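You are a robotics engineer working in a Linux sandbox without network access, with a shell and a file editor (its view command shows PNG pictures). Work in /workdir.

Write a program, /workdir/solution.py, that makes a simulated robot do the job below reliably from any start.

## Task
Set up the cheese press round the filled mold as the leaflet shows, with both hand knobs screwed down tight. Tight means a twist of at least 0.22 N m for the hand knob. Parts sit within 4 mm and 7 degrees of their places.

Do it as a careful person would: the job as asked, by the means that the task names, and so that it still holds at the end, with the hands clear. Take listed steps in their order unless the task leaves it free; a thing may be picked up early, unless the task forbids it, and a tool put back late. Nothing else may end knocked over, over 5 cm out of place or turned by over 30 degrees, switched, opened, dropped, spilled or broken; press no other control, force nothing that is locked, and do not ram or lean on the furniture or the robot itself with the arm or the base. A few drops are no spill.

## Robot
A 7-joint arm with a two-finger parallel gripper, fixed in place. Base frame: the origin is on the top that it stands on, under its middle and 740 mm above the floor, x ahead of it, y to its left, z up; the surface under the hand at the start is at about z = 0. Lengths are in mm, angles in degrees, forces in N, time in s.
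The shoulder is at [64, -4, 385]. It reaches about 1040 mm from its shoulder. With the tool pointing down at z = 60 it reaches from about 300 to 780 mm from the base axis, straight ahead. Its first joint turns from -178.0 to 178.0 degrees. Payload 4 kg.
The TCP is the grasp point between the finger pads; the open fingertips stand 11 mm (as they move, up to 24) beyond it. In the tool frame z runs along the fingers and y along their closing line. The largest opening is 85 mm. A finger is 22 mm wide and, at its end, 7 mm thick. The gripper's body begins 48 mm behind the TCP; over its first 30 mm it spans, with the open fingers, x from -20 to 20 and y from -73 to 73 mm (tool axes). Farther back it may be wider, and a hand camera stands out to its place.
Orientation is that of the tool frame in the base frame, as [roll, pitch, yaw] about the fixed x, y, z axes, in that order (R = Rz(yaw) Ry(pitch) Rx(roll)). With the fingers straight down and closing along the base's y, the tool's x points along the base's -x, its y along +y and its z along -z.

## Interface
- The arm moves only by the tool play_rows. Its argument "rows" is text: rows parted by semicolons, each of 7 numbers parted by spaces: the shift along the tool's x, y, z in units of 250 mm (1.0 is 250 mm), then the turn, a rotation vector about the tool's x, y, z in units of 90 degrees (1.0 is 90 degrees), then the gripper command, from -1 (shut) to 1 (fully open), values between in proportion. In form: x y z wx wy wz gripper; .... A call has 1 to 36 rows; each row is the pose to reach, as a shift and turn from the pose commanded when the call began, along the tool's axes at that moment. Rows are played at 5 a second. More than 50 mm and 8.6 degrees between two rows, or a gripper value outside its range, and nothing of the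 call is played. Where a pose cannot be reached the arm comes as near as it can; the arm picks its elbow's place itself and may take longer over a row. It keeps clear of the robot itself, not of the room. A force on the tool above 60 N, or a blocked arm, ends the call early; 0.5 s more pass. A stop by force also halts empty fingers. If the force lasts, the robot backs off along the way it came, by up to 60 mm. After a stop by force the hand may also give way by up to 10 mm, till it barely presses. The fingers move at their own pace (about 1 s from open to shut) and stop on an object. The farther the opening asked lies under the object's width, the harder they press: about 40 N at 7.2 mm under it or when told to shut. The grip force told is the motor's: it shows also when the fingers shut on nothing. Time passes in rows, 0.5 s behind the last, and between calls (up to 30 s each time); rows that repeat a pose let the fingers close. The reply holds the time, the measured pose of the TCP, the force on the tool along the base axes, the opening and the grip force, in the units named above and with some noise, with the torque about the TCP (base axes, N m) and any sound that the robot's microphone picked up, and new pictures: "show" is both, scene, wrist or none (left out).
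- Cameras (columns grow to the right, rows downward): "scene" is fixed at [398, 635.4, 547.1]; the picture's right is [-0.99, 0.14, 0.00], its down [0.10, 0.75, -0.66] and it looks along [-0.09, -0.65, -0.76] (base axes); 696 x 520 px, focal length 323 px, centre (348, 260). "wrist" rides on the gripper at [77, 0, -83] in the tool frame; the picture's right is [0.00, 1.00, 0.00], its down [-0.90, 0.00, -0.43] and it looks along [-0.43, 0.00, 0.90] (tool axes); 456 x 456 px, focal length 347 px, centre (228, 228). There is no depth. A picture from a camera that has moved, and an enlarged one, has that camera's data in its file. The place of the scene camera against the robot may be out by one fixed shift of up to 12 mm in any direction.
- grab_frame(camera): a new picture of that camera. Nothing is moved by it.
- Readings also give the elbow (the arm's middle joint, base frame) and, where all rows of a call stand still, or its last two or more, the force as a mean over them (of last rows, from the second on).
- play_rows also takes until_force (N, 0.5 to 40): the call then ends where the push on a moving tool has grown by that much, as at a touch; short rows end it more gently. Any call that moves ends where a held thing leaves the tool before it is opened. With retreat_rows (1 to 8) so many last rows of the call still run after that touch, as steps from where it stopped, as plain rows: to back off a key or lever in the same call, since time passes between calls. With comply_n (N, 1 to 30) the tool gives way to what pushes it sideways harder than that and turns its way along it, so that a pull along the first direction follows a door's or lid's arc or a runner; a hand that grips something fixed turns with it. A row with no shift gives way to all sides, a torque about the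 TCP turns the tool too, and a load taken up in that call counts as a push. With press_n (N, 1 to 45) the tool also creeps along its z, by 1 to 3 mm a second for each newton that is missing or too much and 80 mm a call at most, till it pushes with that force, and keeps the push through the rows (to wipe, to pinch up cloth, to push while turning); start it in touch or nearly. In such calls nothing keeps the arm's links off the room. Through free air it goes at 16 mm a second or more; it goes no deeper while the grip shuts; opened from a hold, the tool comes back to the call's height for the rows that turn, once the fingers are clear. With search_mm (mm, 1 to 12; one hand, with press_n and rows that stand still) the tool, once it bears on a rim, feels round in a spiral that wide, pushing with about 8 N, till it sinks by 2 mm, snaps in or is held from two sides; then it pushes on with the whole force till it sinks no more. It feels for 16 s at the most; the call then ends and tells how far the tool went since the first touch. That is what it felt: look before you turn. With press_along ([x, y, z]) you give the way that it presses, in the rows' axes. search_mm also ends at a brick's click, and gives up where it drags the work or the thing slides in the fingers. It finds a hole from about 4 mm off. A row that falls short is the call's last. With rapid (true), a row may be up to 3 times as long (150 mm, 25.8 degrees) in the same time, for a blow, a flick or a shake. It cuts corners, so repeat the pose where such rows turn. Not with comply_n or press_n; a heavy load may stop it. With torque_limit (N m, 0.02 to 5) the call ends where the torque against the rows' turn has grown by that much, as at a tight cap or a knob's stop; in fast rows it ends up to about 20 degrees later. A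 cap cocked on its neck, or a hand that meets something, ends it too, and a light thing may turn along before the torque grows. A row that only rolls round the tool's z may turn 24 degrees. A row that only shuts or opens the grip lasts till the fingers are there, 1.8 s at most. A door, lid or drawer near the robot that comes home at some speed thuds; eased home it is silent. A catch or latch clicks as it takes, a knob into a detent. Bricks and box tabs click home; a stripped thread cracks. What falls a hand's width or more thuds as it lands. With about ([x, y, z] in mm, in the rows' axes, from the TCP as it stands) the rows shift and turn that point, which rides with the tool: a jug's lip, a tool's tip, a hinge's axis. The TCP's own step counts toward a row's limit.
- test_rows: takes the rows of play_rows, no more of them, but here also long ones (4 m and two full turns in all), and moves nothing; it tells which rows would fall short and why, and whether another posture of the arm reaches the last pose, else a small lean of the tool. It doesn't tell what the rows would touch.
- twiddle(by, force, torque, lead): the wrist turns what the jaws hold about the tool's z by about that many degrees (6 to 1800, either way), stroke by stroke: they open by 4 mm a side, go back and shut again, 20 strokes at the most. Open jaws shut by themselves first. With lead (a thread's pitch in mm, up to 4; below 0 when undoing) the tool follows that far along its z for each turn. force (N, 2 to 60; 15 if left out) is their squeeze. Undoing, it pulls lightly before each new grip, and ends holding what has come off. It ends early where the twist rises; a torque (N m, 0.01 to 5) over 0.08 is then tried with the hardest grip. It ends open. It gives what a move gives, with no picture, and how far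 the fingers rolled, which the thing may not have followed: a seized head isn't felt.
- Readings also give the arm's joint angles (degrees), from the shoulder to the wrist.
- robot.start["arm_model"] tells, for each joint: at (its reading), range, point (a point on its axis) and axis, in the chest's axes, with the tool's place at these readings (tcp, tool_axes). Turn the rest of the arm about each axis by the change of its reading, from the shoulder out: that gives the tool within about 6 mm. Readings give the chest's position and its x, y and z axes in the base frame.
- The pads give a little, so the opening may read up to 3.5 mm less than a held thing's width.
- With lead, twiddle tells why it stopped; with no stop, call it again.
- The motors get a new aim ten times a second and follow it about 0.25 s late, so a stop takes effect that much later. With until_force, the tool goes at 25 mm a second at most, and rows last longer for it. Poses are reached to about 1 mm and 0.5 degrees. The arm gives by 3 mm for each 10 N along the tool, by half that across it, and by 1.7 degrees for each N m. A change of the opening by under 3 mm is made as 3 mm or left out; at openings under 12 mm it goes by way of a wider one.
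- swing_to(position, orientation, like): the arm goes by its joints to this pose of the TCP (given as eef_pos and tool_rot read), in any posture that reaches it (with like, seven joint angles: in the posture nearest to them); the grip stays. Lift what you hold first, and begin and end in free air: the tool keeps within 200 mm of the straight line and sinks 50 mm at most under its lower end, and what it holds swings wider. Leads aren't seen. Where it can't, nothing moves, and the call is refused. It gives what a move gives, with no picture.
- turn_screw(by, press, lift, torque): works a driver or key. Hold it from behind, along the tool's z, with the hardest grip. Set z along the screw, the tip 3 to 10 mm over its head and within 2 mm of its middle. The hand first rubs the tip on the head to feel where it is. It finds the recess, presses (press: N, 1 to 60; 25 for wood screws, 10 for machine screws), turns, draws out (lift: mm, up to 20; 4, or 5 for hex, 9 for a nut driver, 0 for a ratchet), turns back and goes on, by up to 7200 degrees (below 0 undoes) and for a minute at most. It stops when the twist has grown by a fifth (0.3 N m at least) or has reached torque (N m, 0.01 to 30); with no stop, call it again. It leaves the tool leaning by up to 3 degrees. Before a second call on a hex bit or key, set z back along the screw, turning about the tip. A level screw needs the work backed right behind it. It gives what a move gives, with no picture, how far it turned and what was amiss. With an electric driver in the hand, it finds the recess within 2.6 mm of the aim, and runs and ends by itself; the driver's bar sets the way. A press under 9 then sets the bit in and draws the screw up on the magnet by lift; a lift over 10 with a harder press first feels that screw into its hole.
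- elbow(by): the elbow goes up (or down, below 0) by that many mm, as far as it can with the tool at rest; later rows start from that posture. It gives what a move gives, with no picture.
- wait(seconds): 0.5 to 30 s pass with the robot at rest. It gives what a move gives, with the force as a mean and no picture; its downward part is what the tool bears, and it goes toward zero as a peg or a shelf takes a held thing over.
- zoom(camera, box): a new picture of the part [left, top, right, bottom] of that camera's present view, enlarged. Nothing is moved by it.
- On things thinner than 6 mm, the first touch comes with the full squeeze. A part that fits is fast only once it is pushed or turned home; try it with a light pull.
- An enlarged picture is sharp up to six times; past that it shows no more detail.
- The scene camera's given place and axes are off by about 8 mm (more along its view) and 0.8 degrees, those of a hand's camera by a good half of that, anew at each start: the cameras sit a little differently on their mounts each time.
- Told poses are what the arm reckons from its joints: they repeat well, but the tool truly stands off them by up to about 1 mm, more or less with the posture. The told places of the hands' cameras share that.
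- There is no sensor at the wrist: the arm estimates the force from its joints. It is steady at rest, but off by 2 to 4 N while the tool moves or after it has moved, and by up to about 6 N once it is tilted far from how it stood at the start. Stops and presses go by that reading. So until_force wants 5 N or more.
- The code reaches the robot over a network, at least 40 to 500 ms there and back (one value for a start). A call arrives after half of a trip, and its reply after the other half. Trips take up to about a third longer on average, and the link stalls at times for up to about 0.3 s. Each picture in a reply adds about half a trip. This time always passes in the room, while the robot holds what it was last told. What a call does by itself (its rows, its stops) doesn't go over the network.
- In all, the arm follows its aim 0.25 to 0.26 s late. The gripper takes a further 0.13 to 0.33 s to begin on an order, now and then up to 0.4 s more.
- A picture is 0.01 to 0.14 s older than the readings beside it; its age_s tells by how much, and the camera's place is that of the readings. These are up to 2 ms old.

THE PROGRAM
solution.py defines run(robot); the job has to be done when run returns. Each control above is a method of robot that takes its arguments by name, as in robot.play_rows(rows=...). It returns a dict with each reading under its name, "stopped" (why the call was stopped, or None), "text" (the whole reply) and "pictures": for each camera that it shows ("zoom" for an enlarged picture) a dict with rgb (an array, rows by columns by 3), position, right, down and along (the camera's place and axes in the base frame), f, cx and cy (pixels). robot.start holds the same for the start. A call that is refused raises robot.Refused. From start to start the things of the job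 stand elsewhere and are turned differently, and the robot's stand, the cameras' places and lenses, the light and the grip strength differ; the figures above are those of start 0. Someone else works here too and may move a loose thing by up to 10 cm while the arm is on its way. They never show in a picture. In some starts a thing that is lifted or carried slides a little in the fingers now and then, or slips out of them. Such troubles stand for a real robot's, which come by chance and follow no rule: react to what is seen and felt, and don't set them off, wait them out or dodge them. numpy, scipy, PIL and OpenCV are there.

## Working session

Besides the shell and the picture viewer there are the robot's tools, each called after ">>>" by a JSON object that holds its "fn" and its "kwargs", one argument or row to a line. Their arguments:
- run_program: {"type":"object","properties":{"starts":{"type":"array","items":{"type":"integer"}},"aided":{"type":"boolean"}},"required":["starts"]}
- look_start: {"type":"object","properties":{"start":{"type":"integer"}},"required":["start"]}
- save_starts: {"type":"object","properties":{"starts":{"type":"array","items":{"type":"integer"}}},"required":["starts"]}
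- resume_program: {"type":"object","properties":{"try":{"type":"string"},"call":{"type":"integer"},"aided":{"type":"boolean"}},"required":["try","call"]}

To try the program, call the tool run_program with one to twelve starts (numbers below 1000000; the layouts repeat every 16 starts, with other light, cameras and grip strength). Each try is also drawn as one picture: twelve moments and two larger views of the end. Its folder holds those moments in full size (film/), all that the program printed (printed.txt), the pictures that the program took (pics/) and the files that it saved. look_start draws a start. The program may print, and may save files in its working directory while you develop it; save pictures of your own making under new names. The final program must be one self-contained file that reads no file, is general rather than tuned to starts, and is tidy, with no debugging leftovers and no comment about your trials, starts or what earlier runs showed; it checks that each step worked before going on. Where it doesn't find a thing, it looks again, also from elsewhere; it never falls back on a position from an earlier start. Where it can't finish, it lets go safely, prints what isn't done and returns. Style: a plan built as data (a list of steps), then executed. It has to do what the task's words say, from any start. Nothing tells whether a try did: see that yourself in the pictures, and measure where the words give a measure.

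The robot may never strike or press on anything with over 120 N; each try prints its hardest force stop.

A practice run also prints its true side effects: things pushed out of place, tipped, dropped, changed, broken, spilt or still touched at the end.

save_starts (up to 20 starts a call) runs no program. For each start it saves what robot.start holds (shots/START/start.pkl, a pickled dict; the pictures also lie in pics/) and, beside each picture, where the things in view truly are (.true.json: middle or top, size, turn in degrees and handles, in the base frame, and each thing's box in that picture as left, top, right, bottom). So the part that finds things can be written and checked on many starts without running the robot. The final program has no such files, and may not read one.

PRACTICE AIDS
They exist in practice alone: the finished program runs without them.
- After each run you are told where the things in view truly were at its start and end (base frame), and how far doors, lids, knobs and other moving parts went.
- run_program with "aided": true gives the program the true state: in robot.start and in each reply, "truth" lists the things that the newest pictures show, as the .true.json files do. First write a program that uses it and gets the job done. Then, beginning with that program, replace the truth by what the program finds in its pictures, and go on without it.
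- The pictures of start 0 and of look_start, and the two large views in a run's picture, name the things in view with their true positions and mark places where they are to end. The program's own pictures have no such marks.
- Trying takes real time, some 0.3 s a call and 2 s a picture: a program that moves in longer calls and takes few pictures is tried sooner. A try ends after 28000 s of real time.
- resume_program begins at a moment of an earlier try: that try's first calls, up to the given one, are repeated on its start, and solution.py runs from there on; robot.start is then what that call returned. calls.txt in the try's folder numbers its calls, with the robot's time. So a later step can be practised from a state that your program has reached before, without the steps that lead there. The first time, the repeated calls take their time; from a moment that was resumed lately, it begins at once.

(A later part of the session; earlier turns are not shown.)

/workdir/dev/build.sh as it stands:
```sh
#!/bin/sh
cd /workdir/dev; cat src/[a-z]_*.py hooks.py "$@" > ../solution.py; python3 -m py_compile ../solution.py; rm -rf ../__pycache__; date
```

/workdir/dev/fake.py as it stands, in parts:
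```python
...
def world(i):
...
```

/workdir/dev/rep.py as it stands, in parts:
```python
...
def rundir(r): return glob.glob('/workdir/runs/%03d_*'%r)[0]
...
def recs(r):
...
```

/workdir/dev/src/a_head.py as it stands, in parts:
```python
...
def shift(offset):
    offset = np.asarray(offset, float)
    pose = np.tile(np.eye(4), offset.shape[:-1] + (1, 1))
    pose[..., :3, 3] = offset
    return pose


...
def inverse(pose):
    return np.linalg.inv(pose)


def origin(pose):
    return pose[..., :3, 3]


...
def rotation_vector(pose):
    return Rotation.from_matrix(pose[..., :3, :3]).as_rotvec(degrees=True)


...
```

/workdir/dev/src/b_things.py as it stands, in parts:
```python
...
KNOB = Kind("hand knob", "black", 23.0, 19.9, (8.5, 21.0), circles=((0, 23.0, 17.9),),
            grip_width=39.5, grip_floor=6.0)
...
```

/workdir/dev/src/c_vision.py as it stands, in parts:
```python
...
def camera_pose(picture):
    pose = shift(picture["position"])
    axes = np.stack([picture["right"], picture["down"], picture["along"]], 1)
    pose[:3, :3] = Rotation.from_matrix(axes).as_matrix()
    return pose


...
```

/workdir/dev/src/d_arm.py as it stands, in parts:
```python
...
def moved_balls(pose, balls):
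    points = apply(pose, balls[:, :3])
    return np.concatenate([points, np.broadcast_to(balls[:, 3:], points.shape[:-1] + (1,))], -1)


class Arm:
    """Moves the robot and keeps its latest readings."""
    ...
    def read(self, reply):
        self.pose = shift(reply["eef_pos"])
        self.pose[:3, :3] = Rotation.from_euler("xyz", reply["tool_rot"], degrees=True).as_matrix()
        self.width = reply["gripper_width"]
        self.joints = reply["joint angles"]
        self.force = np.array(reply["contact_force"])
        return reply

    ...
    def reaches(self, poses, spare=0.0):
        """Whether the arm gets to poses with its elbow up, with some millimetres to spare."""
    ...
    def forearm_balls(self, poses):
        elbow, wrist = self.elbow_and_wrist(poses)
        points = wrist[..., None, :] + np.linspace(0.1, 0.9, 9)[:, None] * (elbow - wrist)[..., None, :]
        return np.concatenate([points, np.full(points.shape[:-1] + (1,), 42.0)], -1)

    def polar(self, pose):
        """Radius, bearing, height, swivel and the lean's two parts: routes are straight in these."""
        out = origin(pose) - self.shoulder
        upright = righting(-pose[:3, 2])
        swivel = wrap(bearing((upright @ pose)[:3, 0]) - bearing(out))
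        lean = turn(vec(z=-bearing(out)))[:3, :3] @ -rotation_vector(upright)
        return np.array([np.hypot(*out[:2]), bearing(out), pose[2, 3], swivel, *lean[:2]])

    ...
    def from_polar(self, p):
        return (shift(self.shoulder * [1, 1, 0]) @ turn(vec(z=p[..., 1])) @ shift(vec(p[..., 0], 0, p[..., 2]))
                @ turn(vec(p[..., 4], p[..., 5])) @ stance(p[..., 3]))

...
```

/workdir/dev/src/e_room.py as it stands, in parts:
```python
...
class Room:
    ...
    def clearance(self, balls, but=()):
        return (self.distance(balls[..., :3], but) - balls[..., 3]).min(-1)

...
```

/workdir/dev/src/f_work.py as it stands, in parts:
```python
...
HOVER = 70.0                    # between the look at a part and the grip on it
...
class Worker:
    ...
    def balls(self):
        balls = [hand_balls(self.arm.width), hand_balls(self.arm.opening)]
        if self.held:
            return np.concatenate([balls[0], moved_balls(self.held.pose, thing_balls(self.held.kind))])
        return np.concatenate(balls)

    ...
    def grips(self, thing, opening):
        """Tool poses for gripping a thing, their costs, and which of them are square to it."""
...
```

```bash
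cd /workdir/runs/010_start5; cut -c1-210 notes.log | grep -v "press [01]" | head -110
```

```text
[0 c0 p0] STEP press base found
[29 c19 p7] calib 0.97 [360.01  28.8    0.14] -90.26 [-0.11  0.09  1.26] [0.04 0.24 0.11]
[29 c19 p7] calib 0.99 [359.79  28.75   0.52] -90.87 [-1.27  2.06 -4.89] [0.24 0.15 0.65]
[29 c19 p7] calib 0.99 [359.79  28.8    0.27] -89.97 [-0.98  0.89  0.17] [ 0.11  0.13 -0.89]
[29 c19 p7] STEP parts found
[41 c25 p9] survey 445.0 [300. 225.   0.] [('d knob', 440, 408, 1.0), ('d mold', 583, 57, 0.97), ('spring', 328, -270, 0.97), ('spring', 400, -178, 0.93), ('ey pan', 213, 278, 0.92), ('collar', 530, -87, 0.91),
[41 c25 p9] STEP whey pan between the pins
[57 c31 p11] before closing 0.51 [-0.49  1.49  0.04]
[60 c33 p11] gripped whey pan 2.9 True
[70 c37 p12] in hand whey pan [0.55 0.52 0.55 0.45] [-0.39 -0.26  0.26] [-0.38 -0.96 -0.4 ]
[73 c39 p12] lined up [-0.29 -0.08 -0.61] [-1.4 -1.3 -1.1]
[76 c40 p12] lowered 31.62 [ 0.51 -0.48] [ 0.  -1.6  1.6]
[80 c43 p13] placed 0.55 [-0.24  0.77 33.4 ] 1.66
[80 c43 p13] STEP filled mold in the pan
[91 c49 p15] before closing 0.92 [0.32 0.11 0.05]
[95 c51 p15] gripped filled mold 5.1 True
[103 c55 p16] in hand filled mold [1.05 1.02 0.98 0.73] [-0.07  0.06 -0.25] [-0.95  0.02 -0.06]
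[106 c57 p16] lined up [ 0.02 -0.41  0.24] [ 3.   0.7 -4. ]
[108 c58 p16] lowered 36.71 [-0.08 -0.11] [-0.9 -0.5 -0.9]
[112 c61 p17] placed 0.98 [-0.62  0.47 36.44] 0.22
[112 c61 p17] STEP follower on the curd
[128 c70 p20] before closing 0.83 [-0.09  0.03  0.42]
[131 c71 p20] gripped follower 21.8 True
[140 c75 p21] in hand follower [0.88 0.89 0.88 0.88] [0.55 0.1  0.23] [ 0.15  0.08 -0.  ]
[144 c77 p21] lined up [0.29 0.17 0.12] [ 1.5  0.4 -0.8]
[147 c78 p21] lowered 86.82 [-0.21  0.07] [ 1.5 -0.6  3.3]
[151 c81 p22] placed 0.73 [-1.6   0.02 87.  ] 0.48
[151 c81 p22] STEP pusher block on the follower
[163 c87 p24] before closing 0.92 [-0.09 -0.    0.08]
[167 c89 p24] gripped pusher block 47.7 True
[175 c93 p25] in hand pusher block [0.93 0.93 0.93 0.93] [ 0.58  0.12 -0.13] [-0.17  0.07 -0.  ]
[180 c96 p25] lined up [ 0.18  0.2  -0.21] [-0.4 -0.2  0.7]
[183 c97 p25] lowered 98.69 [-0.12  0.4 ] [-0.9  0.3  2.3]
[187 c100 p26] placed 0.98 [-2.73  0.14 98.46] 0.22
[187 c100 p26] STEP pressure bar over both rods
[200 c106 p28] before closing 1.0 [ 0.08  0.13 -0.27]
[203 c107 p28] gripped pressure bar 35.8 True
[213 c111 p29] in hand pressure bar [1. 1. 1. 1.] [0.5  0.04 0.06] [-0.06  0.12 -0.05]
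[217 c113 p29] lined up [-0.33 -0.3  -0.11] [-0.5 -1.9 -0.6]
[221 c114 p29] lowered 177.78 [0.27 0.4 ] [0.7 0.5 2.7]
[223 c115 p29] lowered 177.78 [0.27 0.3 ] [0.9 0.5 3. ]
[229 c116 p29]    ! ['mean force: [0.45, 1.08, 5.4]', 'the tool went since the first touch: [0.3, -1.3, -33.9]', 'stopped in row 2: it sank and bears again, or is held from two sides; the commanded pose is now 
[229 c116 p29] searched 144.3 he tool's z of: [340.0, -170.0]
the tool went since the first touch: [0.3, -1.3, -33.9]
chest position: [-0.1, -0.2, 384.8]
chest axes: [[1.0, 0.0, 0.0], [0.0, 1.0, 0.0], [0.0, 0.0, 1.0]]
stopped in row 2: it sank and bears again, or is held from two sides; the commanded pose is now the measured one
[234 c119 p30] placed 0.91 [  0.65  -0.22 144.56] 0.36
[234 c119 p30] STEP spring on the first rod
[246 c125 p32] before closing 0.65 [ 0.18 -0.09 -0.3 ]
[249 c126 p32] gripped spring 17.3 True
[258 c130 p33] in hand spring [0.62 0.68 0.64 0.62] [-0.41  0.14 -0.13] [-0.28 -0.58 -0.  ]
[261 c132 p33] lined up [ 0.18 -0.12  0.14] [-0.3  0.5  3.1]
[266 c133 p33] lowered 178.44 [0.78 0.58] [ 0.7 -1.3  2.8]
[267 c134 p33] lowered 178.34 [0.98 0.68] [ 0.2 -1.8  1. ]
[273 c135 p33]    ! ['mean force: [-0.86, -2.14, 7.42]', 'the tool went since the first touch: [-2.3, 0.3, -20.3]', 'stopped in row 2: it sank and bears again, or is held from two sides; the commanded pose is n
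[273 c135 p33] searched 157.94 he tool's z of: [240.0, -260.0]
the tool went since the first touch: [-2.3, 0.3, -20.3]
chest position: [-0.1, -0.2, 384.8]
chest axes: [[1.0, 0.0, 0.0], [0.0, 1.0, 0.0], [0.0, 0.0, 1.0]]
stopped in row 2: it sank and bears again, or is held from two sides; the commanded pose is now the measured one
[277 c138 p34] placed 0.52 [-91.24  -0.5  162.63] 1.17
[277 c138 p34] STEP spring on the second rod
[289 c144 p36] before closing 0.66 [ 0.43 -0.35  0.17]
[291 c145 p36] gripped spring 17.3 True
[298 c149 p37] in hand spring [0.72 0.72 0.74 0.74] [-0.8   0.31  0.01] [-0.2  -1.72 -0.  ]
[304 c153 p37] lined up [ 0.45 -0.14 -0.8 ] [ 1.  -0.3 -0.1]
[309 c154 p37] lowered 160.0 [0.55 0.36] [-0.8 -0.3  1. ]
[313 c157 p38] placed 0.35 [ 90.21   2.02 162.89] 0.67
[313 c157 p38] STEP thrust collar on the first rod
[323 c163 p40] before closing 0.91 [-0.4  -0.11 -0.03]
[327 c165 p40] gripped thrust collar 28.2 True
[335 c169 p41] in hand thrust collar [1.02 1.02 1.03 1.02] [ 0.65  0.09 -0.26] [-0.02 -0.   -0.  ]
[339 c171 p41] lined up [-0.09 -0.07 -0.54] [ 1.4 -1.2 -0.6]
[342 c172 p41] lowered 192.36 [0.21 0.03] [1.3 0.5 4.5]
[346 c175 p42] placed 0.93 [-91.42   1.34 195.42] 0.6
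[346 c175 p42] STEP thrust collar on the second rod
[358 c181 p44] before closing 0.97 [-0.14 -0.07 -0.03]
[362 c183 p44] gripped thrust collar 27.5 True
[369 c187 p45] in hand thrust collar [1.   0.98 1.   1.  ] [ 0.6   0.09 -0.33] [-0.04  0.24 -0.  ]
[374 c190 p45] lined up [ 0.17 -0.09 -0.25] [0.9 1.  3. ]
[377 c191 p45] lowered 192.05 [ 0.77 -0.09] [-1.2 -0.3  6.7]
[381 c194 p46] placed 0.94 [ 89.91   1.98 195.85] 0.7
[381 c194 p46] STEP hand knob screwed onto the first rod
[393 c200 p48] before closing 0.86 [-0.07 -0.09  0.27]
[396 c201 p48] gripped hand knob 39.7 True
[404 c205 p49] in hand hand knob [0.64 0.47 0.61 0.56] [ 0.21  0.03 -0.71] [-0.35 -0.6  -0.  ]
[410 c209 p49] lined up [-0.71 -0.51 -1.53] [0.8 0.9 0.9]
[412 c210 p49] lowered 215.77 [ 0.29 -0.41] [ 1.6 -0.2  2.2]
[418 c211 p49] started 182.5 215.77 215.37 [-2.2 -1.4  5.4] [79.4, 44.5, 91.9, 125.2, -49.8, 66.4, -129.3]
[420 c212 p49] pulled False 215.37 [0.6 1.1 0.6]
[441 c222 p51] before closing 0.79 [-0.18  0.17  0.35]
[445 c224 p51] gripped hand knob 39.7 True
[453 c228 p52] in hand hand knob [0.75 0.52 0.62 0.75] [-0.21  0.1  -0.72] [-0.5 -0.4  0. ]
[460 c232 p52] lined up [2.43 0.16 3.45] [ 2.2  0.4 29.5]
[461 c233 p52] lowered 219.95 [2.63 0.06] [-0.1 -0.2  2.3]
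[463 c234 p52] lowered 219.95 [2.63 0.06] [-0.4 -0.4  2.7]
[469 c235 p52]    ! ['mean force: [-1.39, -0.47, 9.8]', 'the tool went since the first touch: [-0.1, -0.1, 0.1]', 'stopped in row 2: it sank and bears again, or is held from two sides; the commanded pose is now
[469 c235 p52] searched 220.05 the tool's z of: [250.0, -270.0]
the tool went since the first touch: [-0.1, -0.1, 0.1]
chest position: [-0.1, -0.2, 384.8]
chest axes: [[1.0, 0.0, 0.0], [0.0, 1.0, 0.0], [0.0, 0.0, 1.0]]
stopped in row 2: it sank and bears again, or is held from two sides; the commanded pose is now the measured one
[469 c235 p52] SETBACK the hand knob did not go down to its place
[476 c240 p53] in hand hand knob [0.13 0.48 0.4  0.49] [-6.86  0.13 -9.97] [0.16 2.22 0.  ]
[483 c244 p53] lined up [-0.68  2.13 -5.17] [-0.2  0.2  3.6]
[484 c245 p53] lowered 212.97 [-0.68  0.53] [ 0.8 -2.8  2.6]
[490 c246 p53] started 180.8 212.97 204.66 [-13.9  -0.4  17.2] [75.0, 42.4, 82.7, 124.7, -49.5, 62.5, -129.6]
[492 c247 p53] pulled True 205.12 [-8.8 -0.9  3.4]
[492 c247 p53] SETBACK the hand knob did not take the thread
```

View /workdir/runs/010_start5/film.png

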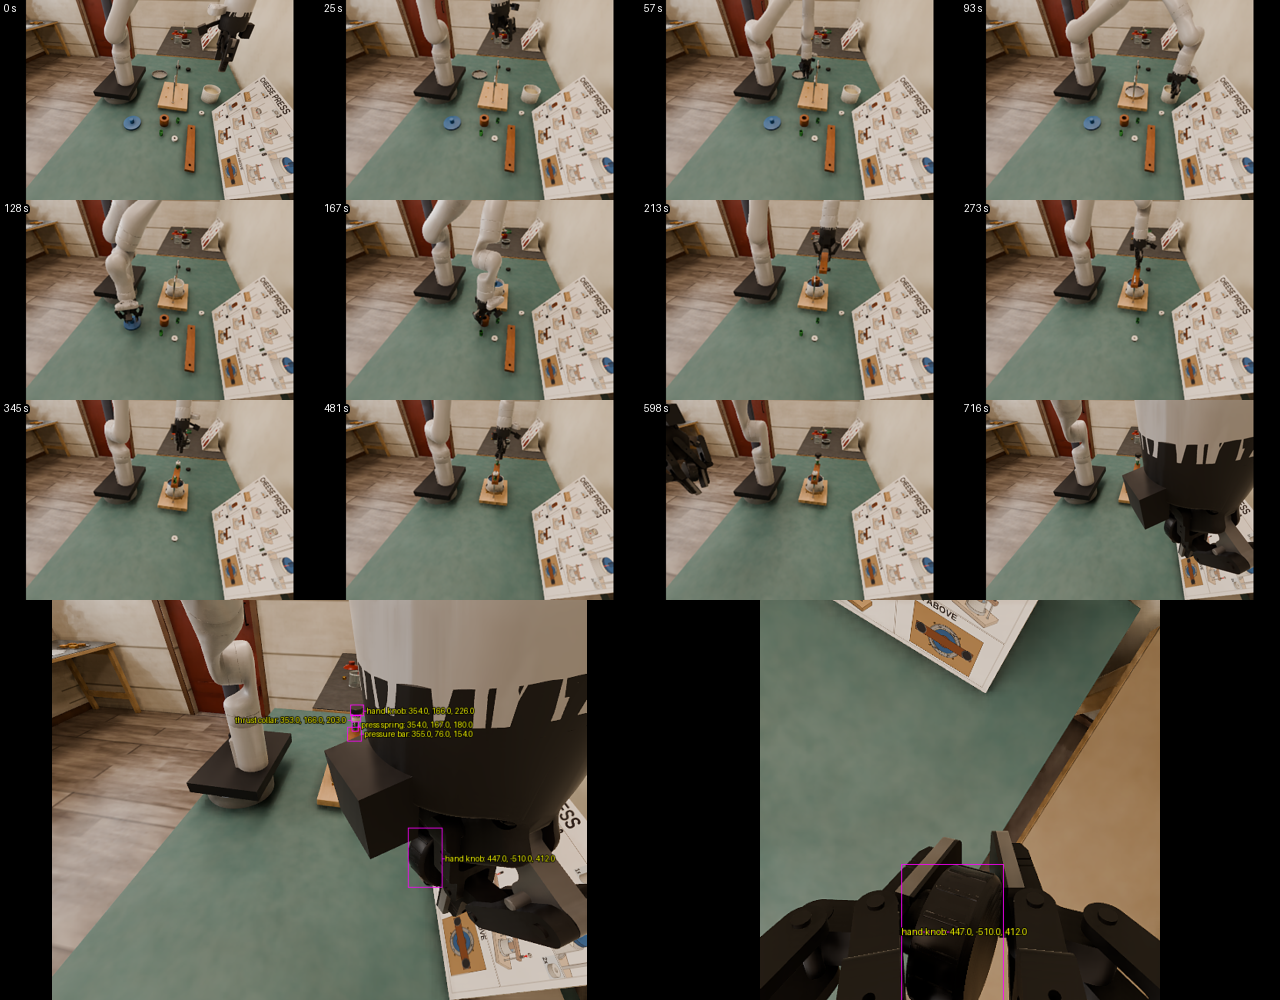

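```bash
cd /workdir/runs/010_start5; ls -l --time-style=full-iso . pics | awk '{print $7,$9}' | sed -n '2,12p;80,84p'; head -5 calls.txt | cut -c1-200; sed -n '211,217p' calls.txt | cut -c1-260;  sed -n '112,116p;132,135p;206,214p' calls.log | cut -c1-260; ls -l --time-style=full-iso ../008_start5/film.png ../009_start5/film.png; python3 - <<'EOF'
import pickle
R=pickle.load(open('rec.pkl','rb'))
for x in R:
    if x['n'] in (13,17,22,26,30,34,42,46,49,52): print(x['n'],[(t['name'][-8:],t['centre'],t['tilt'],t['foot_top_z']) for t in x['truth'] if abs(t['centre'][0]-360)<25 and -80<t['centre'][1]<140 and x['n'] in (13,17,22,26,46,52)][-9:])
print(R[47]['truth'])
EOF
```

```text
 
14:23:38.342492523 calls.log
00:00:00.000000000 calls.txt
14:24:07.862493768 film
00:00:00.000000000 film.png
14:23:38.366492524 notes.log
14:23:35.910647867 pics
14:23:38.342492523 printed.txt
14:23:38.362946121 rec.pkl
14:09:20.471028149 solution.py
14:10:39.578186381 v002.jpg
14:22:49.034490443 v070.jpg
14:22:55.462490714 v071.jpg
14:23:06.958879119 v072.jpg
14:23:14.781402824 v073.jpg
14:23:29.231042309 v074.jpg
1 0.2 s grab_frame
2 1.5 s test_rows
3 8.2 s play_rows
4 8.7 s grab_frame
5 9.5 s test_rows
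211 417.7 s play_rows
212 419.5 s play_rows
213 420.8 s play_rows
214 423.1 s wait
215 424.6 s play_rows
216 425.2 s test_rows
217 433.1 s play_rows
112 play_rows {'rows': 5} 215.9 [359.3, 49.7, 257.4] [179.7, 0.2, 90.0] [1.7, -0.5, -1.3] [0.16, 0.45, 0.05] 35.8 26.8 [29.3, 12.1, 23.5, 125.6, -6.7, 43.1, 88.6] []
113 play_rows {'rows': 2} 217.2 [358.9, 48.8, 247.2] [179.7, 0.2, 89.9] [-0.5, -1.9, -0.6] [0.22, 0.01, 0.04] 35.8 26.1 [28.6, 13.4, 23.1, 126.7, -7.7, 40.9, 89.6] []
114 play_rows {'rows': 28, 'until_force': 7.0} 221.4 [359.5, 49.5, 204.1] [179.7, 0.1, 90.0] [0.7, 0.5, 2.7] [-0.42, 0.33, -0.02] 35.8 26.2 [25.2, 19.5, 19.9, 130.0, -12.2, 31.9, 94.0] ["stopped in row 16: the force on the tool changed by as much as was asked;
115 play_rows {'rows': 13, 'until_force': 12.0} 222.8 [359.5, 49.4, 204.1] [179.7, 0.1, 90.0] [0.9, 0.5, 3.0] [-0.55, 0.47, -0.08] 35.8 26.7 [25.1, 19.5, 19.8, 130.0, -12.1, 31.8, 93.8] ["stopped in row 3: the force on the tool changed by as much as was asked;
116 play_rows {'rows': 2, 'press_n': 10, 'search_mm': 4, 'press_along': [np.float64(0.0017453283658983095), np.float64(-0.005235955856592883), np.float64(0.9999847691815925)]} 229.3 [359.8, 48.2, 170.3] [-180.0, 1.0, 90.2] [-3.0, 0.3, 2.7] [-0.04, -0.25, 0.14]
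132 play_rows {'rows': 2} 261.3 [359.8, 118.9, 258.4] [180.0, -0.4, 15.3] [-0.3, 0.5, 3.1] [0.04, -0.01, 0.03] 17.3 27.1 [58.7, 16.8, 46.2, 123.1, -16.9, 45.9, 13.4] []
133 play_rows {'rows': 22, 'until_force': 7.0} 265.6 [360.4, 119.6, 215.7] [180.0, -0.4, 15.3] [0.7, -1.3, 2.8] [0.16, 0.0, 0.06] 17.3 26.6 [54.1, 22.7, 42.1, 126.5, -24.5, 38.5, 20.6] ["stopped in row 17: the force on the tool changed by as much as was asked;
134 play_rows {'rows': 8, 'until_force': 12.0} 267.1 [360.6, 119.7, 215.6] [180.0, -0.4, 15.3] [0.2, -1.8, 1.0] [0.19, -0.08, 0.03] 17.3 26.9 [53.9, 22.7, 41.9, 126.4, -24.5, 38.4, 20.5] ["stopped in row 3: the force on the tool changed by as much as was asked
135 play_rows {'rows': 2, 'press_n': 10, 'search_mm': 4, 'press_along': [np.float64(-0.0069812602979615525), np.float64(-1.22514845490862e-16), np.float64(0.9999756307053949)]} 273.0 [358.4, 120.1, 195.2] [179.3, -0.3, 15.2] [-0.9, -1.9, 5.2] [0.13, 0.02, -0.0
206 play_rows {'rows': 4} 406.5 [360.0, 118.3, 258.4] [-179.5, -0.5, 14.8] [-0.5, 1.0, 0.0] [-0.29, 0.01, -0.04] 39.7 26.9 [60.1, 17.2, 48.8, 123.3, -18.7, 46.2, 15.3] []
207 play_rows {'rows': 2} 407.9 [360.1, 118.4, 248.8] [-179.5, -0.5, 14.7] [0.2, 1.2, 0.8] [-0.38, -0.03, 0.07] 39.7 26.0 [58.9, 18.5, 47.8, 124.1, -20.3, 44.6, 16.8] []
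208 play_rows {'rows': 2} 409.2 [360.2, 118.5, 247.9] [-179.5, -0.5, 14.7] [0.7, 1.0, 0.6] [-0.32, 0.02, 0.09] 39.7 26.6 [58.7, 18.6, 47.7, 124.2, -20.5, 44.4, 17.0] []
209 play_rows {'rows': 2} 410.5 [359.0, 118.2, 247.7] [-179.5, -0.5, 14.8] [0.8, 0.9, 0.9] [-0.28, 0.05, 0.07] 39.7 26.8 [58.9, 18.5, 47.7, 124.4, -20.4, 44.3, 16.9] []
210 play_rows {'rows': 4, 'until_force': 7.0} 412.0 [360.0, 118.3, 244.0] [-179.5, -0.5, 14.7] [1.6, -0.2, 2.2] [-0.25, 0.1, 0.12] 39.7 27.0 [58.2, 19.1, 47.2, 124.5, -21.0, 43.8, 17.5] ["stopped in row 3: the force on the tool changed by as much as was asked;
211 play_rows {'rows': 17, 'press_n': 6} 417.7 [359.0, 118.2, 243.6] [-179.7, 0.5, -167.4] [-2.2, -1.4, 5.4] [-0.61, 0.16, 0.11] 39.0 26.4 [79.4, 44.5, 91.9, 125.2, -49.8, 66.4, -129.3] []
212 play_rows {'rows': 4, 'until_force': 8.0} 419.5 [359.0, 118.1, 243.6] [-179.9, 0.4, -167.7] [0.6, 1.1, 0.6] [-0.43, 0.21, 0.12] 39.0 26.4 [79.2, 44.4, 91.8, 125.1, -49.9, 66.6, -129.5] ["stopped in row 4: the force on the tool changed by as much as was ask
213 play_rows {'rows': 2} 420.8 [359.0, 118.1, 243.6] [180.0, 0.4, -167.2] [1.4, -2.8, 1.4] [-0.24, 0.28, -0.06] 39.0 27.0 [79.2, 44.3, 91.7, 125.1, -49.8, 66.5, -129.0] []
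214 wait {'seconds': 1.0} 423.1 [359.0, 118.1, 243.6] [180.0, 0.4, -167.2] [1.8, -3.0, 2.0] [-0.29, 0.34, -0.04] 39.0 27.1 [79.1, 44.3, 91.7, 125.1, -49.8, 66.5, -129.0] ['mean force: [1.75, -2.91, 1.82]']
-rw-r--r-- 1 agent agent 1282675 1970-01-01 00:00:00.000000000 +0000 ../008_start5/film.png
-rw-r--r-- 1 agent agent 1172788 1970-01-01 00:00:00.000000000 +0000 ../009_start5/film.png
13 [('whey pan', [361.0, 29.0, 43.0], 0, [33.0, 53.0]), ('ess base', [360.0, 28.0, 108.0], 0, [0.0, 217.0])]
17 [('whey pan', [361.0, 29.0, 43.0], 0, [33.0, 53.0]), ('ese mold', [361.0, 29.0, 76.0], 0, [37.0, 115.0]), ('ess base', [360.0, 28.0, 108.0], 0, [0.0, 217.0])]
22 [('whey pan', [361.0, 29.0, 43.0], 0, [33.0, 53.0]), ('ese mold', [361.0, 29.0, 76.0], 0, [37.0, 115.0]), ('follower', [360.0, 29.0, 106.0], 0, [87.0, 125.0]), ('ess base', [360.0, 28.0, 108.0], 0, [0.0, 217.0])]
26 [('whey pan', [361.0, 29.0, 43.0], 0, [33.0, 53.0]), ('ese mold', [361.0, 29.0, 76.0], 0, [37.0, 115.0]), ('follower', [360.0, 31.0, 106.0], 0, [87.0, 125.0]), ('er block', [360.0, 31.0, 122.0], 0, [99.0, 145.0]), ('ess base', [360.0, 28.0, 108.0], 0, [0.0, 217.0])]
30 []
34 []
42 []
46 [('ese mold', [361.0, 29.0, 76.0], 0, [37.0, 115.0]), ('follower', [360.0, 31.0, 106.0], 0, [87.0, 125.0]), ('er block', [360.0, 31.0, 122.0], 0, [99.0, 145.0]), ('sure bar', [360.0, 28.0, 155.0], 4, [138.0, 173.0]), ('s spring', [360.0, -63.0, 175.0], 4, [157.0, 192.0]), ('t collar', [360.0, -62.0, 197.0], 4, [191.0, 204.0]), ('s spring', [360.0, 116.0, 189.0], 1, [171.0, 206.0]), ('t collar', [360.0, 117.0, 211.0], 1, [205.0, 217.0]), ('ess base', [360.0, 28.0, 108.0], 0, [0.0, 217.0])]
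49 []
52 [('er block', [359.0, 32.0, 122.0], 0, [99.0, 145.0]), ('sure bar', [359.0, 29.0, 154.0], 0, [145.0, 163.0]), ('s spring', [359.0, -60.0, 180.0], 0, [163.0, 197.0]), ('t collar', [360.0, -61.0, 202.0], 0, [197.0, 208.0]), ('s spring', [358.0, 120.0, 180.0], 0, [163.0, 197.0]), ('t collar', [359.0, 118.0, 203.0], 0, [197.0, 208.0]), ('and knob', [337.0, 113.0, 251.0], 0, [239.0, 262.0]), ('and knob', [359.0, 119.0, 226.0], 0, [215.0, 238.0]), ('ess base', [359.0, 29.0, 108.0], 0, [0.0, 217.0])]
[{'name': 'whey pan', 'centre': [361.0, 29.0, 43.0], 'size': [125.0, 125.0, 20.0], 'yaw': -34.0, 'tilt': 0, 'foot_top_z': [33.0, 53.0]}, {'name': 'filled cheese mold', 'centre': [361.0, 29.0, 76.0], 'size': [101.0, 101.0, 78.0], 'yaw': 100.0, 'tilt': 0, 'foot_top_z': [37.0, 115.0]}, {'name': 'follower', 'centre': [360.0, 31.0, 106.0], 'size': [90.0, 90.0, 38.0], 'yaw': -119.0, 'tilt': 0, 'foot_top_z': [87.0, 125.0]}, {'name': 'pusher block', 'centre': [360.0, 31.0, 122.0], 'size': [49.0, 49.0, 46.0], 'yaw': 140.0, 'tilt': 0, 'foot_top_z': [99.0, 145.0]}, {'name': 'pressure bar', 'centre': [360.0, 28.0, 155.0], 'size': [220.0, 36.0, 18.0], 'yaw': 90.0, 'tilt': 4, 'foot_top_z': [138.0, 173.0]}, {'name': 'press spring', 'centre': [360.0, -63.0, 175.0], 'size': [18.0, 17.0, 34.0], 'yaw': -87.0, 'tilt': 4, 'foot_top_z': [157.0, 192.0]}, {'name': 'thrust collar', 'centre': [360.0, -62.0, 197.0], 'size': [28.0, 28.0, 11.0], 'yaw': -173.0, 'tilt': 4, 'foot_top_z': [191.0, 204.0]}, {'name': 'press spring', 'centre': [360.0, 116.0, 189.0], 'size': [18.0, 17.0, 34.0], 'yaw': -58.0, 'tilt': 1, 'foot_top_z': [171.0, 206.0]}, {'name': 'thrust collar', 'centre': [360.0, 117.0, 211.0], 'size': [28.0, 28.0, 11.0], 'yaw': 100.0, 'tilt': 1, 'foot_top_z': [205.0, 217.0]}, {'name': 'hand knob',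 'centre': [351.0, 434.0, 12.0], 'size': [41.0, 41.0, 23.0], 'yaw': 168.0, 'tilt': 0, 'foot_top_z': [0.0, 23.0]}, {'name': 'hand knob', 'centre': [338.0, 113.0, 250.0], 'size': [41.0, 41.0, 23.0], 'yaw': -179.0, 'tilt': 0, 'foot_top_z': [238.0, 261.0]}, {'name': 'cheese press base', 'centre': [360.0, 28.0, 108.0], 'size': [250.0, 170.0, 217.0], 'yaw': -90.0, 'tilt': 0, 'foot_top_z': [0.0, 217.0]}]
```

```bash
cd /workdir/dev; cat > x_par.py <<'EOF'
def run(robot):
    t=_time.time(); arm = Arm(robot)
    for k in range(3): robot.wait(seconds=10)
    t1=_time.time()
    for k in range(3): robot.grab_frame(camera='wrist')
    print(_time.strftime('%H:%M:%S',_time.gmtime(t)), round(t1-t,1), round(_time.time()-t1,1))
EOF
sh build.sh x_par.py
```

```text
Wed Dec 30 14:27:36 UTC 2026
```

>>> {"fn": "run_program", "kwargs": {
  "starts": [5,5,5,5]
}}

```text
start 5: the program ran to its end; ended at 34 s after 6 calls; force stops 0; side effects: none; picture: runs/011_start5/film.png
truly, at the start (base frame, mm): whey pan middle [214.0, 275.0, 10.0], turned -61.0 degrees; filled cheese mold middle [583.0, 56.0, 39.0], turned 25.0 degrees; follower middle [167.0, -230.0, 19.0], turned 151.0 degrees; pusher block middle [331.0, -197.0, 23.0], turned 64.0 degrees; pressure bar middle [470.0, -304.0, 9.0], turned -91.0 degrees; press spring middle [401.0, -177.0, 17.0], turned -105.0 degrees; thrust collar middle [396.0, -281.0, 6.0], turned 156.0 degrees; press spring middle [329.0, -270.0, 17.0], turned -121.0 degrees; thrust collar middle [529.0, -87.0, 6.0], turned 42.0 degrees; hand knob middle [351.0, 434.0, 12.0], turned 168.0 degrees; hand knob middle [440.0, 407.0, 12.0], turned -150.0 degrees; cheese press leaflet middle [684.0, -272.0, 133.0], turned -90.0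 degrees; cheese press base middle [360.0, 28.0, 108.0], turned -90.0 degrees
truly, at the end (base frame, mm): whey pan middle [214.0, 275.0, 10.0], turned -61.0 degrees; filled cheese mold middle [583.0, 56.0, 39.0], turned 25.0 degrees; follower middle [167.0, -230.0, 19.0], turned 151.0 degrees; pusher block middle [331.0, -197.0, 23.0], turned 64.0 degrees; pressure bar middle [470.0, -304.0, 9.0], turned -91.0 degrees; press spring middle [401.0, -177.0, 17.0], turned -105.0 degrees; thrust collar middle [396.0, -281.0, 6.0], turned 156.0 degrees; press spring middle [329.0, -270.0, 17.0], turned -121.0 degrees; thrust collar middle [529.0, -87.0, 6.0], turned 42.0 degrees; hand knob middle [351.0, 434.0, 12.0], turned 168.0 degrees; hand knob middle [440.0, 407.0, 12.0], turned -150.0 degrees; cheese press leaflet middle [684.0, -272.0, 133.0], turned -90.0 degrees; cheese press base middle [360.0, 28.0, 108.0], turned -90.0 degrees
14:27:50 15.5 1.6
```

>>> {"fn": "run_program", "kwargs": {
  "starts": [1,2,3]
}}

```text
start 1: the program ran to its end; ended at 34 s after 6 calls; force stops 0; side effects: none; picture: runs/012_start1/film.png
truly, at the start (base frame, mm): whey pan middle [169.0, 586.0, 10.0], turned -99.0 degrees; filled cheese mold middle [538.0, 499.0, 39.0], turned 25.0 degrees; follower middle [138.0, 293.0, 19.0], turned -116.0 degrees; pusher block middle [298.0, 47.0, 23.0], turned -134.0 degrees; pressure bar middle [475.0, 172.0, 9.0], turned 76.0 degrees; press spring middle [208.0, 483.0, 17.0], turned -178.0 degrees; thrust collar middle [411.0, -72.0, 6.0], turned -4.0 degrees; press spring middle [504.0, 312.0, 17.0], turned 142.0 degrees; thrust collar middle [353.0, 172.0, 6.0], turned 82.0 degrees; hand knob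 middle [388.0, 621.0, 12.0], turned -1.0 degrees; hand knob middle [304.0, 740.0, 12.0], turned -78.0 degrees; cheese press base middle [360.0, 428.0, 108.0], turned -90.0 degrees
truly, at the end (base frame, mm): whey pan middle [169.0, 586.0, 10.0], turned -99.0 degrees; filled cheese mold middle [538.0, 499.0, 39.0], turned 25.0 degrees; follower middle [138.0, 293.0, 19.0], turned -116.0 degrees; pusher block middle [298.0, 47.0, 23.0], turned -134.0 degrees; pressure bar middle [475.0, 172.0, 9.0], turned 76.0 degrees; press spring middle [208.0, 483.0, 17.0], turned -178.0 degrees; thrust collar middle [411.0, -72.0, 6.0], turned -4.0 degrees; press spring middle [504.0, 312.0, 17.0], turned 142.0 degrees; thrust collar middle [353.0, 172.0, 6.0], turned 82.0 degrees; hand knob middle [388.0, 621.0, 12.0], turned -1.0 degrees; hand knob middle [304.0, 740.0, 12.0], turned -78.0 degrees; cheese press base middle [360.0, 428.0, 108.0], turned -90.0 degrees
14:28:29 16.5 1.4

start 2: the program ran to its end; ended at 33 s after 6 calls; force stops 0; side effects: none; picture: runs/012_start2/film.png
truly, at the start (base frame, mm): whey pan middle [91.0, 406.0, 10.0], turned -51.0 degrees; filled cheese mold middle [225.0, 623.0, 39.0], turned -47.0 degrees; follower middle [359.0, -80.0, 19.0], turned -28.0 degrees; pusher block middle [259.0, 40.0, 23.0], turned 81.0 degrees; pressure bar middle [418.0, 304.0, 9.0], turned 120.0 degrees; press spring middle [175.0, 86.0, 17.0], turned 138.0 degrees; thrust collar middle [549.0, -33.0, 6.0], turned -136.0 degrees; press spring middle [528.0, 118.0, 17.0], turned 19.0 degrees; thrust collar middle [697.0, 56.0, 6.0], turned -96.0 degrees; hand knob middle [276.0, 453.0, 12.0], turned -119.0 degrees; hand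 knob middle [68.0, 599.0, 12.0], turned -154.0 degrees; cheese press base middle [305.0, 204.0, 108.0], turned -45.0 degrees; cheese press leaflet middle [731.0, 227.0, 133.0], turned -44.0 degrees
truly, at the end (base frame, mm): whey pan middle [91.0, 406.0, 10.0], turned -51.0 degrees; filled cheese mold middle [225.0, 623.0, 39.0], turned -47.0 degrees; follower middle [359.0, -80.0, 19.0], turned -28.0 degrees; pusher block middle [259.0, 40.0, 23.0], turned 81.0 degrees; pressure bar middle [418.0, 304.0, 9.0], turned 120.0 degrees; press spring middle [175.0, 86.0, 17.0], turned 138.0 degrees; thrust collar middle [549.0, -33.0, 6.0], turned -136.0 degrees; press spring middle [528.0, 118.0, 17.0], turned 19.0 degrees; thrust collar middle [697.0, 56.0, 6.0], turned -96.0 degrees; hand knob middle [276.0, 453.0, 12.0], turned -119.0 degrees; hand knob middle [68.0, 599.0, 12.0], turned -154.0 degrees; cheese press base middle [305.0, 204.0, 108.0], turned -45.0 degrees; cheese press leaflet middle [731.0, 227.0, 133.0], turned -44.0 degrees
14:28:29 16.4 1.1

start 3: the program ran to its end; ended at 32 s after 6 calls; force stops 0; side effects: none; picture: runs/012_start3/film.png
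truly, at the start (base frame, mm): whey pan middle [229.0, 255.0, 10.0], turned -103.0 degrees; filled cheese mold middle [490.0, 306.0, 39.0], turned 81.0 degrees; follower middle [103.0, -254.0, 19.0], turned -109.0 degrees; pusher block middle [295.0, -182.0, 23.0], turned 127.0 degrees; pressure bar middle [422.0, -319.0, 9.0], turned 65.0 degrees; press spring middle [492.0, -61.0, 17.0], turned -133.0 degrees; thrust collar middle [219.0, -232.0, 6.0], turned 130.0 degrees; press spring middle [554.0, -165.0, 17.0], turned 99.0 degrees; thrust collar middle [276.0, -275.0, 6.0], turned -34.0 degrees; hand knob middle [353.0, 304.0, 12.0], turned -120.0 degrees; hand knob middle [296.0, 417.0, 12.0], turned 84.0 degrees; cheese press base middle [360.0, 28.0, 108.0], turned -90.0 degrees
truly, at the end (base frame, mm): whey pan middle [229.0, 255.0, 10.0], turned -103.0 degrees; filled cheese mold middle [490.0, 306.0, 39.0], turned 81.0 degrees; follower middle [103.0, -254.0, 19.0], turned -109.0 degrees; pusher block middle [295.0, -182.0, 23.0], turned 127.0 degrees; pressure bar middle [422.0, -319.0, 9.0], turned 65.0 degrees; press spring middle [492.0, -61.0, 17.0], turned -133.0 degrees; thrust collar middle [219.0, -232.0, 6.0], turned 130.0 degrees; press spring middle [554.0, -165.0, 17.0], turned 99.0 degrees; thrust collar middle [276.0, -275.0, 6.0], turned -34.0 degrees; hand knob middle [353.0, 304.0, 12.0], turned -120.0 degrees; hand knob middle [296.0, 417.0, 12.0], turned 84.0 degrees; cheese press base middle [360.0, 28.0, 108.0], turned -90.0 degrees
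14:28:29 16.0 0.9
```

```bash
cd /workdir/dev; sed -n '85,90p;104,108p;161,166p' ../runs/010_start5/calls.log | grep play | cut -c1-150; cat > /tmp/t.py <<'EOF'
exec(open('/workdir/dev/rep.py').read())
L=[l for l in open(rundir(10)+'/calls.log')]
import re
prev=None;n=0
for l in L:
    if 'grab_frame' in l:
        n+=1
        if n in (24,25,28,29,40,41):
            m=re.findall(r'\[([^\]]*)\]',prev); p=np.array(eval(m[0])); o=eval(m[1]); P=shift(p); P[:3,:3]=Rotation.from_euler('xyz',o,degrees=True).as_matrix()
            e=inverse(P)@recs(10)[n]['tool']; print(n,origin(e),rotation_vector(e), recs(10)[n]['pic'].get('age_s'))
    if 'play_rows' in l: prev=l
print(recs(10)[24]['pic'])
EOF
python3 /tmp/t.py; cat > /tmp/t2.py <<'EOF'
import sys; sys.argv=['x']
exec(open('/workdir/dev/fake.py').read().split("if __name__")[0])
for i in (9,12,14):
    f,w=world(i); w.room.leaflet=w.lf; w.room.loose=[t for t in w.all if t.kind is KNOB]; w.arm.opening=w.arm.width=60
    for t in w.room.loose:
        P,c,sq=w.grips(t,60); k=np.argsort(c)[:3]; print(i,origin(t.pose),np.isfinite(c).sum(),c[k])
        for j in k[:1]:
            h=P[j]@shift([0,0,-HOVER]); p=w.arm.polar(h); print('  ',p)
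            for z in range(100,470,60):
                q=p.copy(); q[2]=z; Q=w.arm.from_polar(q)[None]; print('     ',z,w.room.clearance(moved_balls(Q,w.balls())),w.room.clearance(w.arm.forearm_balls(Q)),w.arm.reaches(Q),end='')
            print()
EOF
python3 /tmp/t2.py
```

```text
85 play_rows {'rows': 2} 159.3 [332.6, -196.1, 111.1] [180.0, -0.2, -37.5] [0.3, -1.4, 1.8] [0.15, 0.01, 0.06] 67.8 0.2 [-10.7, 40.3, 35.0, 128.9, -55
86 play_rows {'rows': 14, 'until_force': 9.0} 163.0 [332.7, -196.2, 41.1] [180.0, -0.1, -37.5] [0.7, 1.2, 2.8] [-0.23, 0.11, 0.25] 67.5 0.1 [-23.1, 49
88 play_rows {'rows': 2} 164.9 [332.9, -196.3, 41.3] [180.0, -0.2, -37.5] [0.6, 1.1, 2.7] [-0.22, 0.08, 0.25] 67.8 0.0 [-23.1, 49.3, 17.4, 128.4, -75.
89 play_rows {'rows': 2} 167.3 [332.9, -196.3, 41.4] [180.0, -0.2, -37.5] [0.6, 1.2, 3.0] [-0.23, 0.08, 0.25] 47.7 26.5 [-23.1, 49.3, 17.4, 128.4, -75
90 play_rows {'rows': 6} 169.4 [332.1, -196.1, 66.4] [180.0, -0.2, -37.5] [0.6, -1.6, -1.3] [0.2, 0.18, -0.09] 47.7 26.5 [-18.2, 46.0, 24.4, 129.0, -6
104 play_rows {'rows': 2} 196.2 [470.0, -323.7, 95.2] [179.8, 0.0, -91.7] [1.9, 1.3, 0.2] [-0.17, 0.24, 0.08] 57.0 0.0 [-9.3, 61.4, 52.5, 91.7, -56.2,
105 play_rows {'rows': 14, 'until_force': 9.0} 200.0 [469.0, -324.4, 25.1] [179.7, 0.1, -91.6] [0.1, -1.6, -0.1] [0.23, 0.23, 0.13] 57.0 0.0 [-11.5, 6
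107 play_rows {'rows': 2} 203.1 [469.2, -324.4, 25.6] [179.7, 0.0, -91.6] [0.6, -1.7, 0.2] [0.26, 0.27, 0.15] 35.8 26.9 [-11.4, 68.1, 48.0, 91.1, -62.
108 play_rows {'rows': 6} 205.2 [469.9, -324.2, 50.2] [179.8, 0.0, -91.6] [2.1, -1.0, -2.0] [0.02, 0.39, -0.01] 35.8 26.1 [-10.7, 65.6, 49.3, 91.5, -5
161 play_rows {'rows': 2} 319.5 [529.4, -87.2, 95.8] [179.8, -0.1, -37.5] [0.0, 0.1, 0.5] [-0.04, 0.06, -0.01] 48.3 0.0 [15.2, 53.5, 41.6, 101.5, -48.
162 play_rows {'rows': 14, 'until_force': 9.0} 323.3 [529.3, -87.3, 26.1] [179.8, -0.1, -37.5] [1.3, 0.0, 3.1] [-0.04, 0.22, 0.03] 48.3 0.1 [11.5, 60.
164 play_rows {'rows': 2} 325.1 [529.1, -87.2, 26.1] [179.8, -0.1, -37.5] [1.3, 0.1, 3.1] [-0.04, 0.22, 0.03] 48.3 0.1 [11.4, 60.5, 34.8, 101.0, -54.8
165 play_rows {'rows': 2} 327.2 [529.2, -87.2, 26.2] [179.8, -0.1, -37.5] [1.2, 0.1, 3.1] [-0.04, 0.23, 0.03] 28.2 26.9 [11.4, 60.5, 34.8, 101.0, -54.
166 play_rows {'rows': 6} 329.3 [528.6, -87.2, 51.3] [179.8, -0.1, -37.5] [0.4, -0.2, -0.9] [-0.16, 0.12, -0.05] 28.2 26.7 [12.5, 57.7, 36.7, 101.5, -
24 [-0.28 -0.51 -0.15] [ 0.11  0.16 -0.  ] 0.046
25 [ 0.02 -0.67 -0.63] [ 0.03  0.12 -0.04] 0.049
28 [-0.62 -0.32  0.06] [0.1  0.07 0.03] 0.043
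29 [ 0.28 -0.39  0.18] [-0.04  0.12  0.03] 0.041
40 [-0.82 -0.37  0.02] [ 0.11  0.06 -0.04] 0.022
41 [ 0.13 -0.36 -0.05] [0.09 0.11 0.01] 0.028
{'position': array([ 393.2, -242.6,  124.5]), 'right': array([-0.61, -0.79, -0.  ]), 'down': array([-0.72,  0.55,  0.43]), 'along': array([-0.34,  0.26, -0.9 ]), 'f': 346.6, 'cx': 228.0, 'cy': 228.0, 'age_s': 0.046}
9 [-65. 401.   0.] 583 [-48. -47. -47.]
   [420. 107.  99.   1.   0.   0.]
      100 [60.] [44.] [ True]      160 [119.] [13.] [ True]      220 [134.] [-9.] [ True]      280 [134.] [-13.] [ True]      340 [134.] [-13.] [ True]      400 [134.] [-13.] [ True]      460 [134.] [-13.] [ True]
9 [437. 309.   0.] 789 [-48. -47. -47.]
   [487.  39.  99.   1.   0.   0.]
      100 [58.] [226.] [ True]      160 [79.] [257.] [ True]      220 [106.] [250.] [ True]      280 [133.] [231.] [ True]      340 [165.] [217.] [ True]      400 [183.] [208.] [ True]      460 [183.] [204.] [ True]
12 [-43. 456.   0.] 656 [-48. -48. -47.]
   [467. 103.  99.  -3.   0.   0.]
      100 [60.] [74.] [ True]      160 [119.] [47.] [ True]      220 [179.] [24.] [ True]      280 [188.] [10.] [ True]      340 [188.] [3.] [ True]      400 [188.] [2.] [ True]      460 [188.] [3.] [ True]
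12 [160. 528.   0.] 904 [-48. -47. -47.]
   [537.  79.  99.  -0.   0.   0.]
      100 [60.] [178.] [ True]      160 [119.] [158.] [ True]      220 [179.] [139.] [ True]      280 [237.] [125.] [ True]      340 [237.] [114.] [ True]      400 [237.] [109.] [ True]      460 [237.] [109.] [ True]
14 [ 22. 234.   0.] 75 [ 95.  99. 100.]
   [265.  98.  97.  -9.   3.  20.]
      100 [34.] [77.] [ True]      160 [56.] [46.] [ True]      220 [57.] [28.] [ True]      280 [57.] [26.] [ True]      340 [57.] [26.] [ True]      400 [57.] [27.] [ True]      460 [57.] [26.] [ True]
14 [ 60. 380.   0.] 696 [-48. -48. -47.]
   [380.  90.  99.   2.   0.   0.]
      100 [60.] [88.] [ True]      160 [119.] [61.] [ True]      220 [148.] [45.] [ True]      280 [148.] [43.] [ True]      340 [148.] [44.] [ True]      400 [148.] [43.] [ True]      460 [148.] [44.] [ True]
```

```bash
cd /workdir/dev; cat > /tmp/t.py <<'EOF'
exec(open('/workdir/dev/rep.py').read())
L=[l for l in open(rundir(10)+'/calls.log')]
import re
prev=None;n=0
for l in L:
    if 'grab_frame' in l:
        n+=1
        if 2<n<50 and n%2==0 or n in (25,29,41):
            m=re.findall(r'\[([^\]]*)\]',prev); p=np.array(eval(m[0])); o=eval(m[1]); P=shift(p); P[:3,:3]=Rotation.from_euler('xyz',o,degrees=True).as_matrix()
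            c=inverse(P)@camera_pose(recs(10)[n]['pic']); print(n,p,o,origin(c),P[:3,:3]@(origin(c)-[77,0,-83]), recs(10)[n]['width'])
    if 'play_rows' in l: prev=l
print(recs(10)[24]['pic']['right'].tolist())
EOF
python3 /tmp/t.py
```

```text
4 [350.   59.8 362.6] (179.8, -25.1, -74.8) [ 76.56   0.13 -82.96] [-0.23  0.34 -0.23] 85.1
6 [373.5  46.3 363.3] (-179.9, -15.1, 45.0) [ 76.88  -0.36 -82.73] [-0.28  0.22 -0.29] 85.1
8 [432.2 381.8 431.4] (180.0, -14.9, 45.1) [ 76.66  -0.4  -82.67] [-0.46  0.11 -0.41] 85.1
10 [265.6 247.6  99.1] (179.8, 0.0, 60.0) [ 76.92  -0.47 -83.2 ] [-0.45  0.17  0.2 ] 24.0
12 [419.2  28.1  93.2] (179.9, -0.3, 89.8) [ 77.24  -0.02 -83.3 ] [-0.02  0.24  0.3 ] 2.9
14 [582.9   8.  151.6] (-179.5, -0.1, 0.0) [ 76.34  -0.42 -82.77] [-0.66  0.42 -0.23] 25.0
16 [405.6  15.6 155.7] (180.0, -0.4, 74.9) [ 77.34  -0.72 -82.76] [-0.61  0.52 -0.24] 5.1
18 [ 167.  -234.7  109.2] (-179.9, 4.2, -67.4) [ 76.53  -0.39 -83.33] [0.19 0.56 0.36] 41.9
20 [ 167.  -229.9   38.8] (179.9, 0.2, -67.2) [ 76.33  -0.19 -83.37] [-0.08  0.69  0.37] 41.9
22 [360.1  29.4 195.5] (179.9, 0.3, 23.1) [ 76.64  -0.36 -82.9 ] [-0.47  0.19 -0.1 ] 35.8
24 [ 332.7 -196.2   41.1] (180.0, -0.1, -37.5) [ 76.39  -0.02 -83.27] [-0.47  0.39  0.27] 67.5
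25 [360.4  30.  188.4] (-179.8, -0.3, 37.5) [ 76.74  -0.35 -83.7 ] [-0.42  0.12  0.7 ] 47.7
26 [360.7  30.5 210.3] (-179.8, -0.2, 37.6) [ 76.92  -0.47 -82.73] [-0.35  0.33 -0.27] 61.4
28 [ 469.  -324.4   25.1] (179.7, 0.1, -91.6) [ 76.18   0.2  -82.93] [-0.18  0.83 -0.06] 57.0
29 [393.4  50.2 265. ] (179.7, 0.2, 90.0) [ 77.01  -0.07 -82.87] [-0.07  0.01 -0.13] 35.8
30 [360.2  49.  240. ] (-180.0, 1.0, 90.2) [ 77.27  -0.83 -82.76] [-0.83  0.26 -0.24] 50.6
32 [ 328.5 -268.9   36.4] (-179.9, -0.1, -44.9) [ 76.8   -0.15 -83.37] [-0.04  0.25  0.37] 37.1
34 [357.7 120.9 265.1] (179.4, -0.5, 15.1) [ 76.67  -0.39 -82.74] [-0.41  0.29 -0.26] 31.4
36 [ 401.7 -176.9   36. ] (-179.9, 0.0, -30.1) [ 76.24   0.16 -83.  ] [-0.74  0.24  0.  ] 37.1
38 [358.5 -60.7 267. ] (-179.6, -1.7, -14.9) [ 76.54  -0.31 -82.57] [-0.35  0.42 -0.45] 31.4
40 [529.3 -87.3  26.1] (179.8, -0.1, -37.5) [ 75.99   0.08 -82.97] [-0.85  0.56 -0.03] 48.3
41 [345.9 113.6 265.1] (179.7, -0.3, 22.3) [ 76.87   0.12 -83.1 ] [-0.07 -0.15  0.1 ] 28.2
42 [360.3 119.  287.6] (179.7, -0.3, 22.7) [ 76.61  -0.54 -82.9 ] [-0.57  0.35 -0.1 ] 41.9
44 [ 395.5 -279.5   25.1] (-179.9, 0.3, -37.6) [ 76.57  -0.13 -83.5 ] [-0.26  0.36  0.5 ] 48.0
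46 [360.  -61.  286.7] (179.6, 0.1, -7.5) [ 76.7   -0.26 -82.74] [-0.26  0.29 -0.26] 41.9
48 [439.4 407.6  28.9] (-180.0, 0.2, 44.8) [ 76.93  -0.41 -82.97] [-0.34  0.24 -0.03] 60.2
[-0.6102, -0.7922, -0.0013]
```

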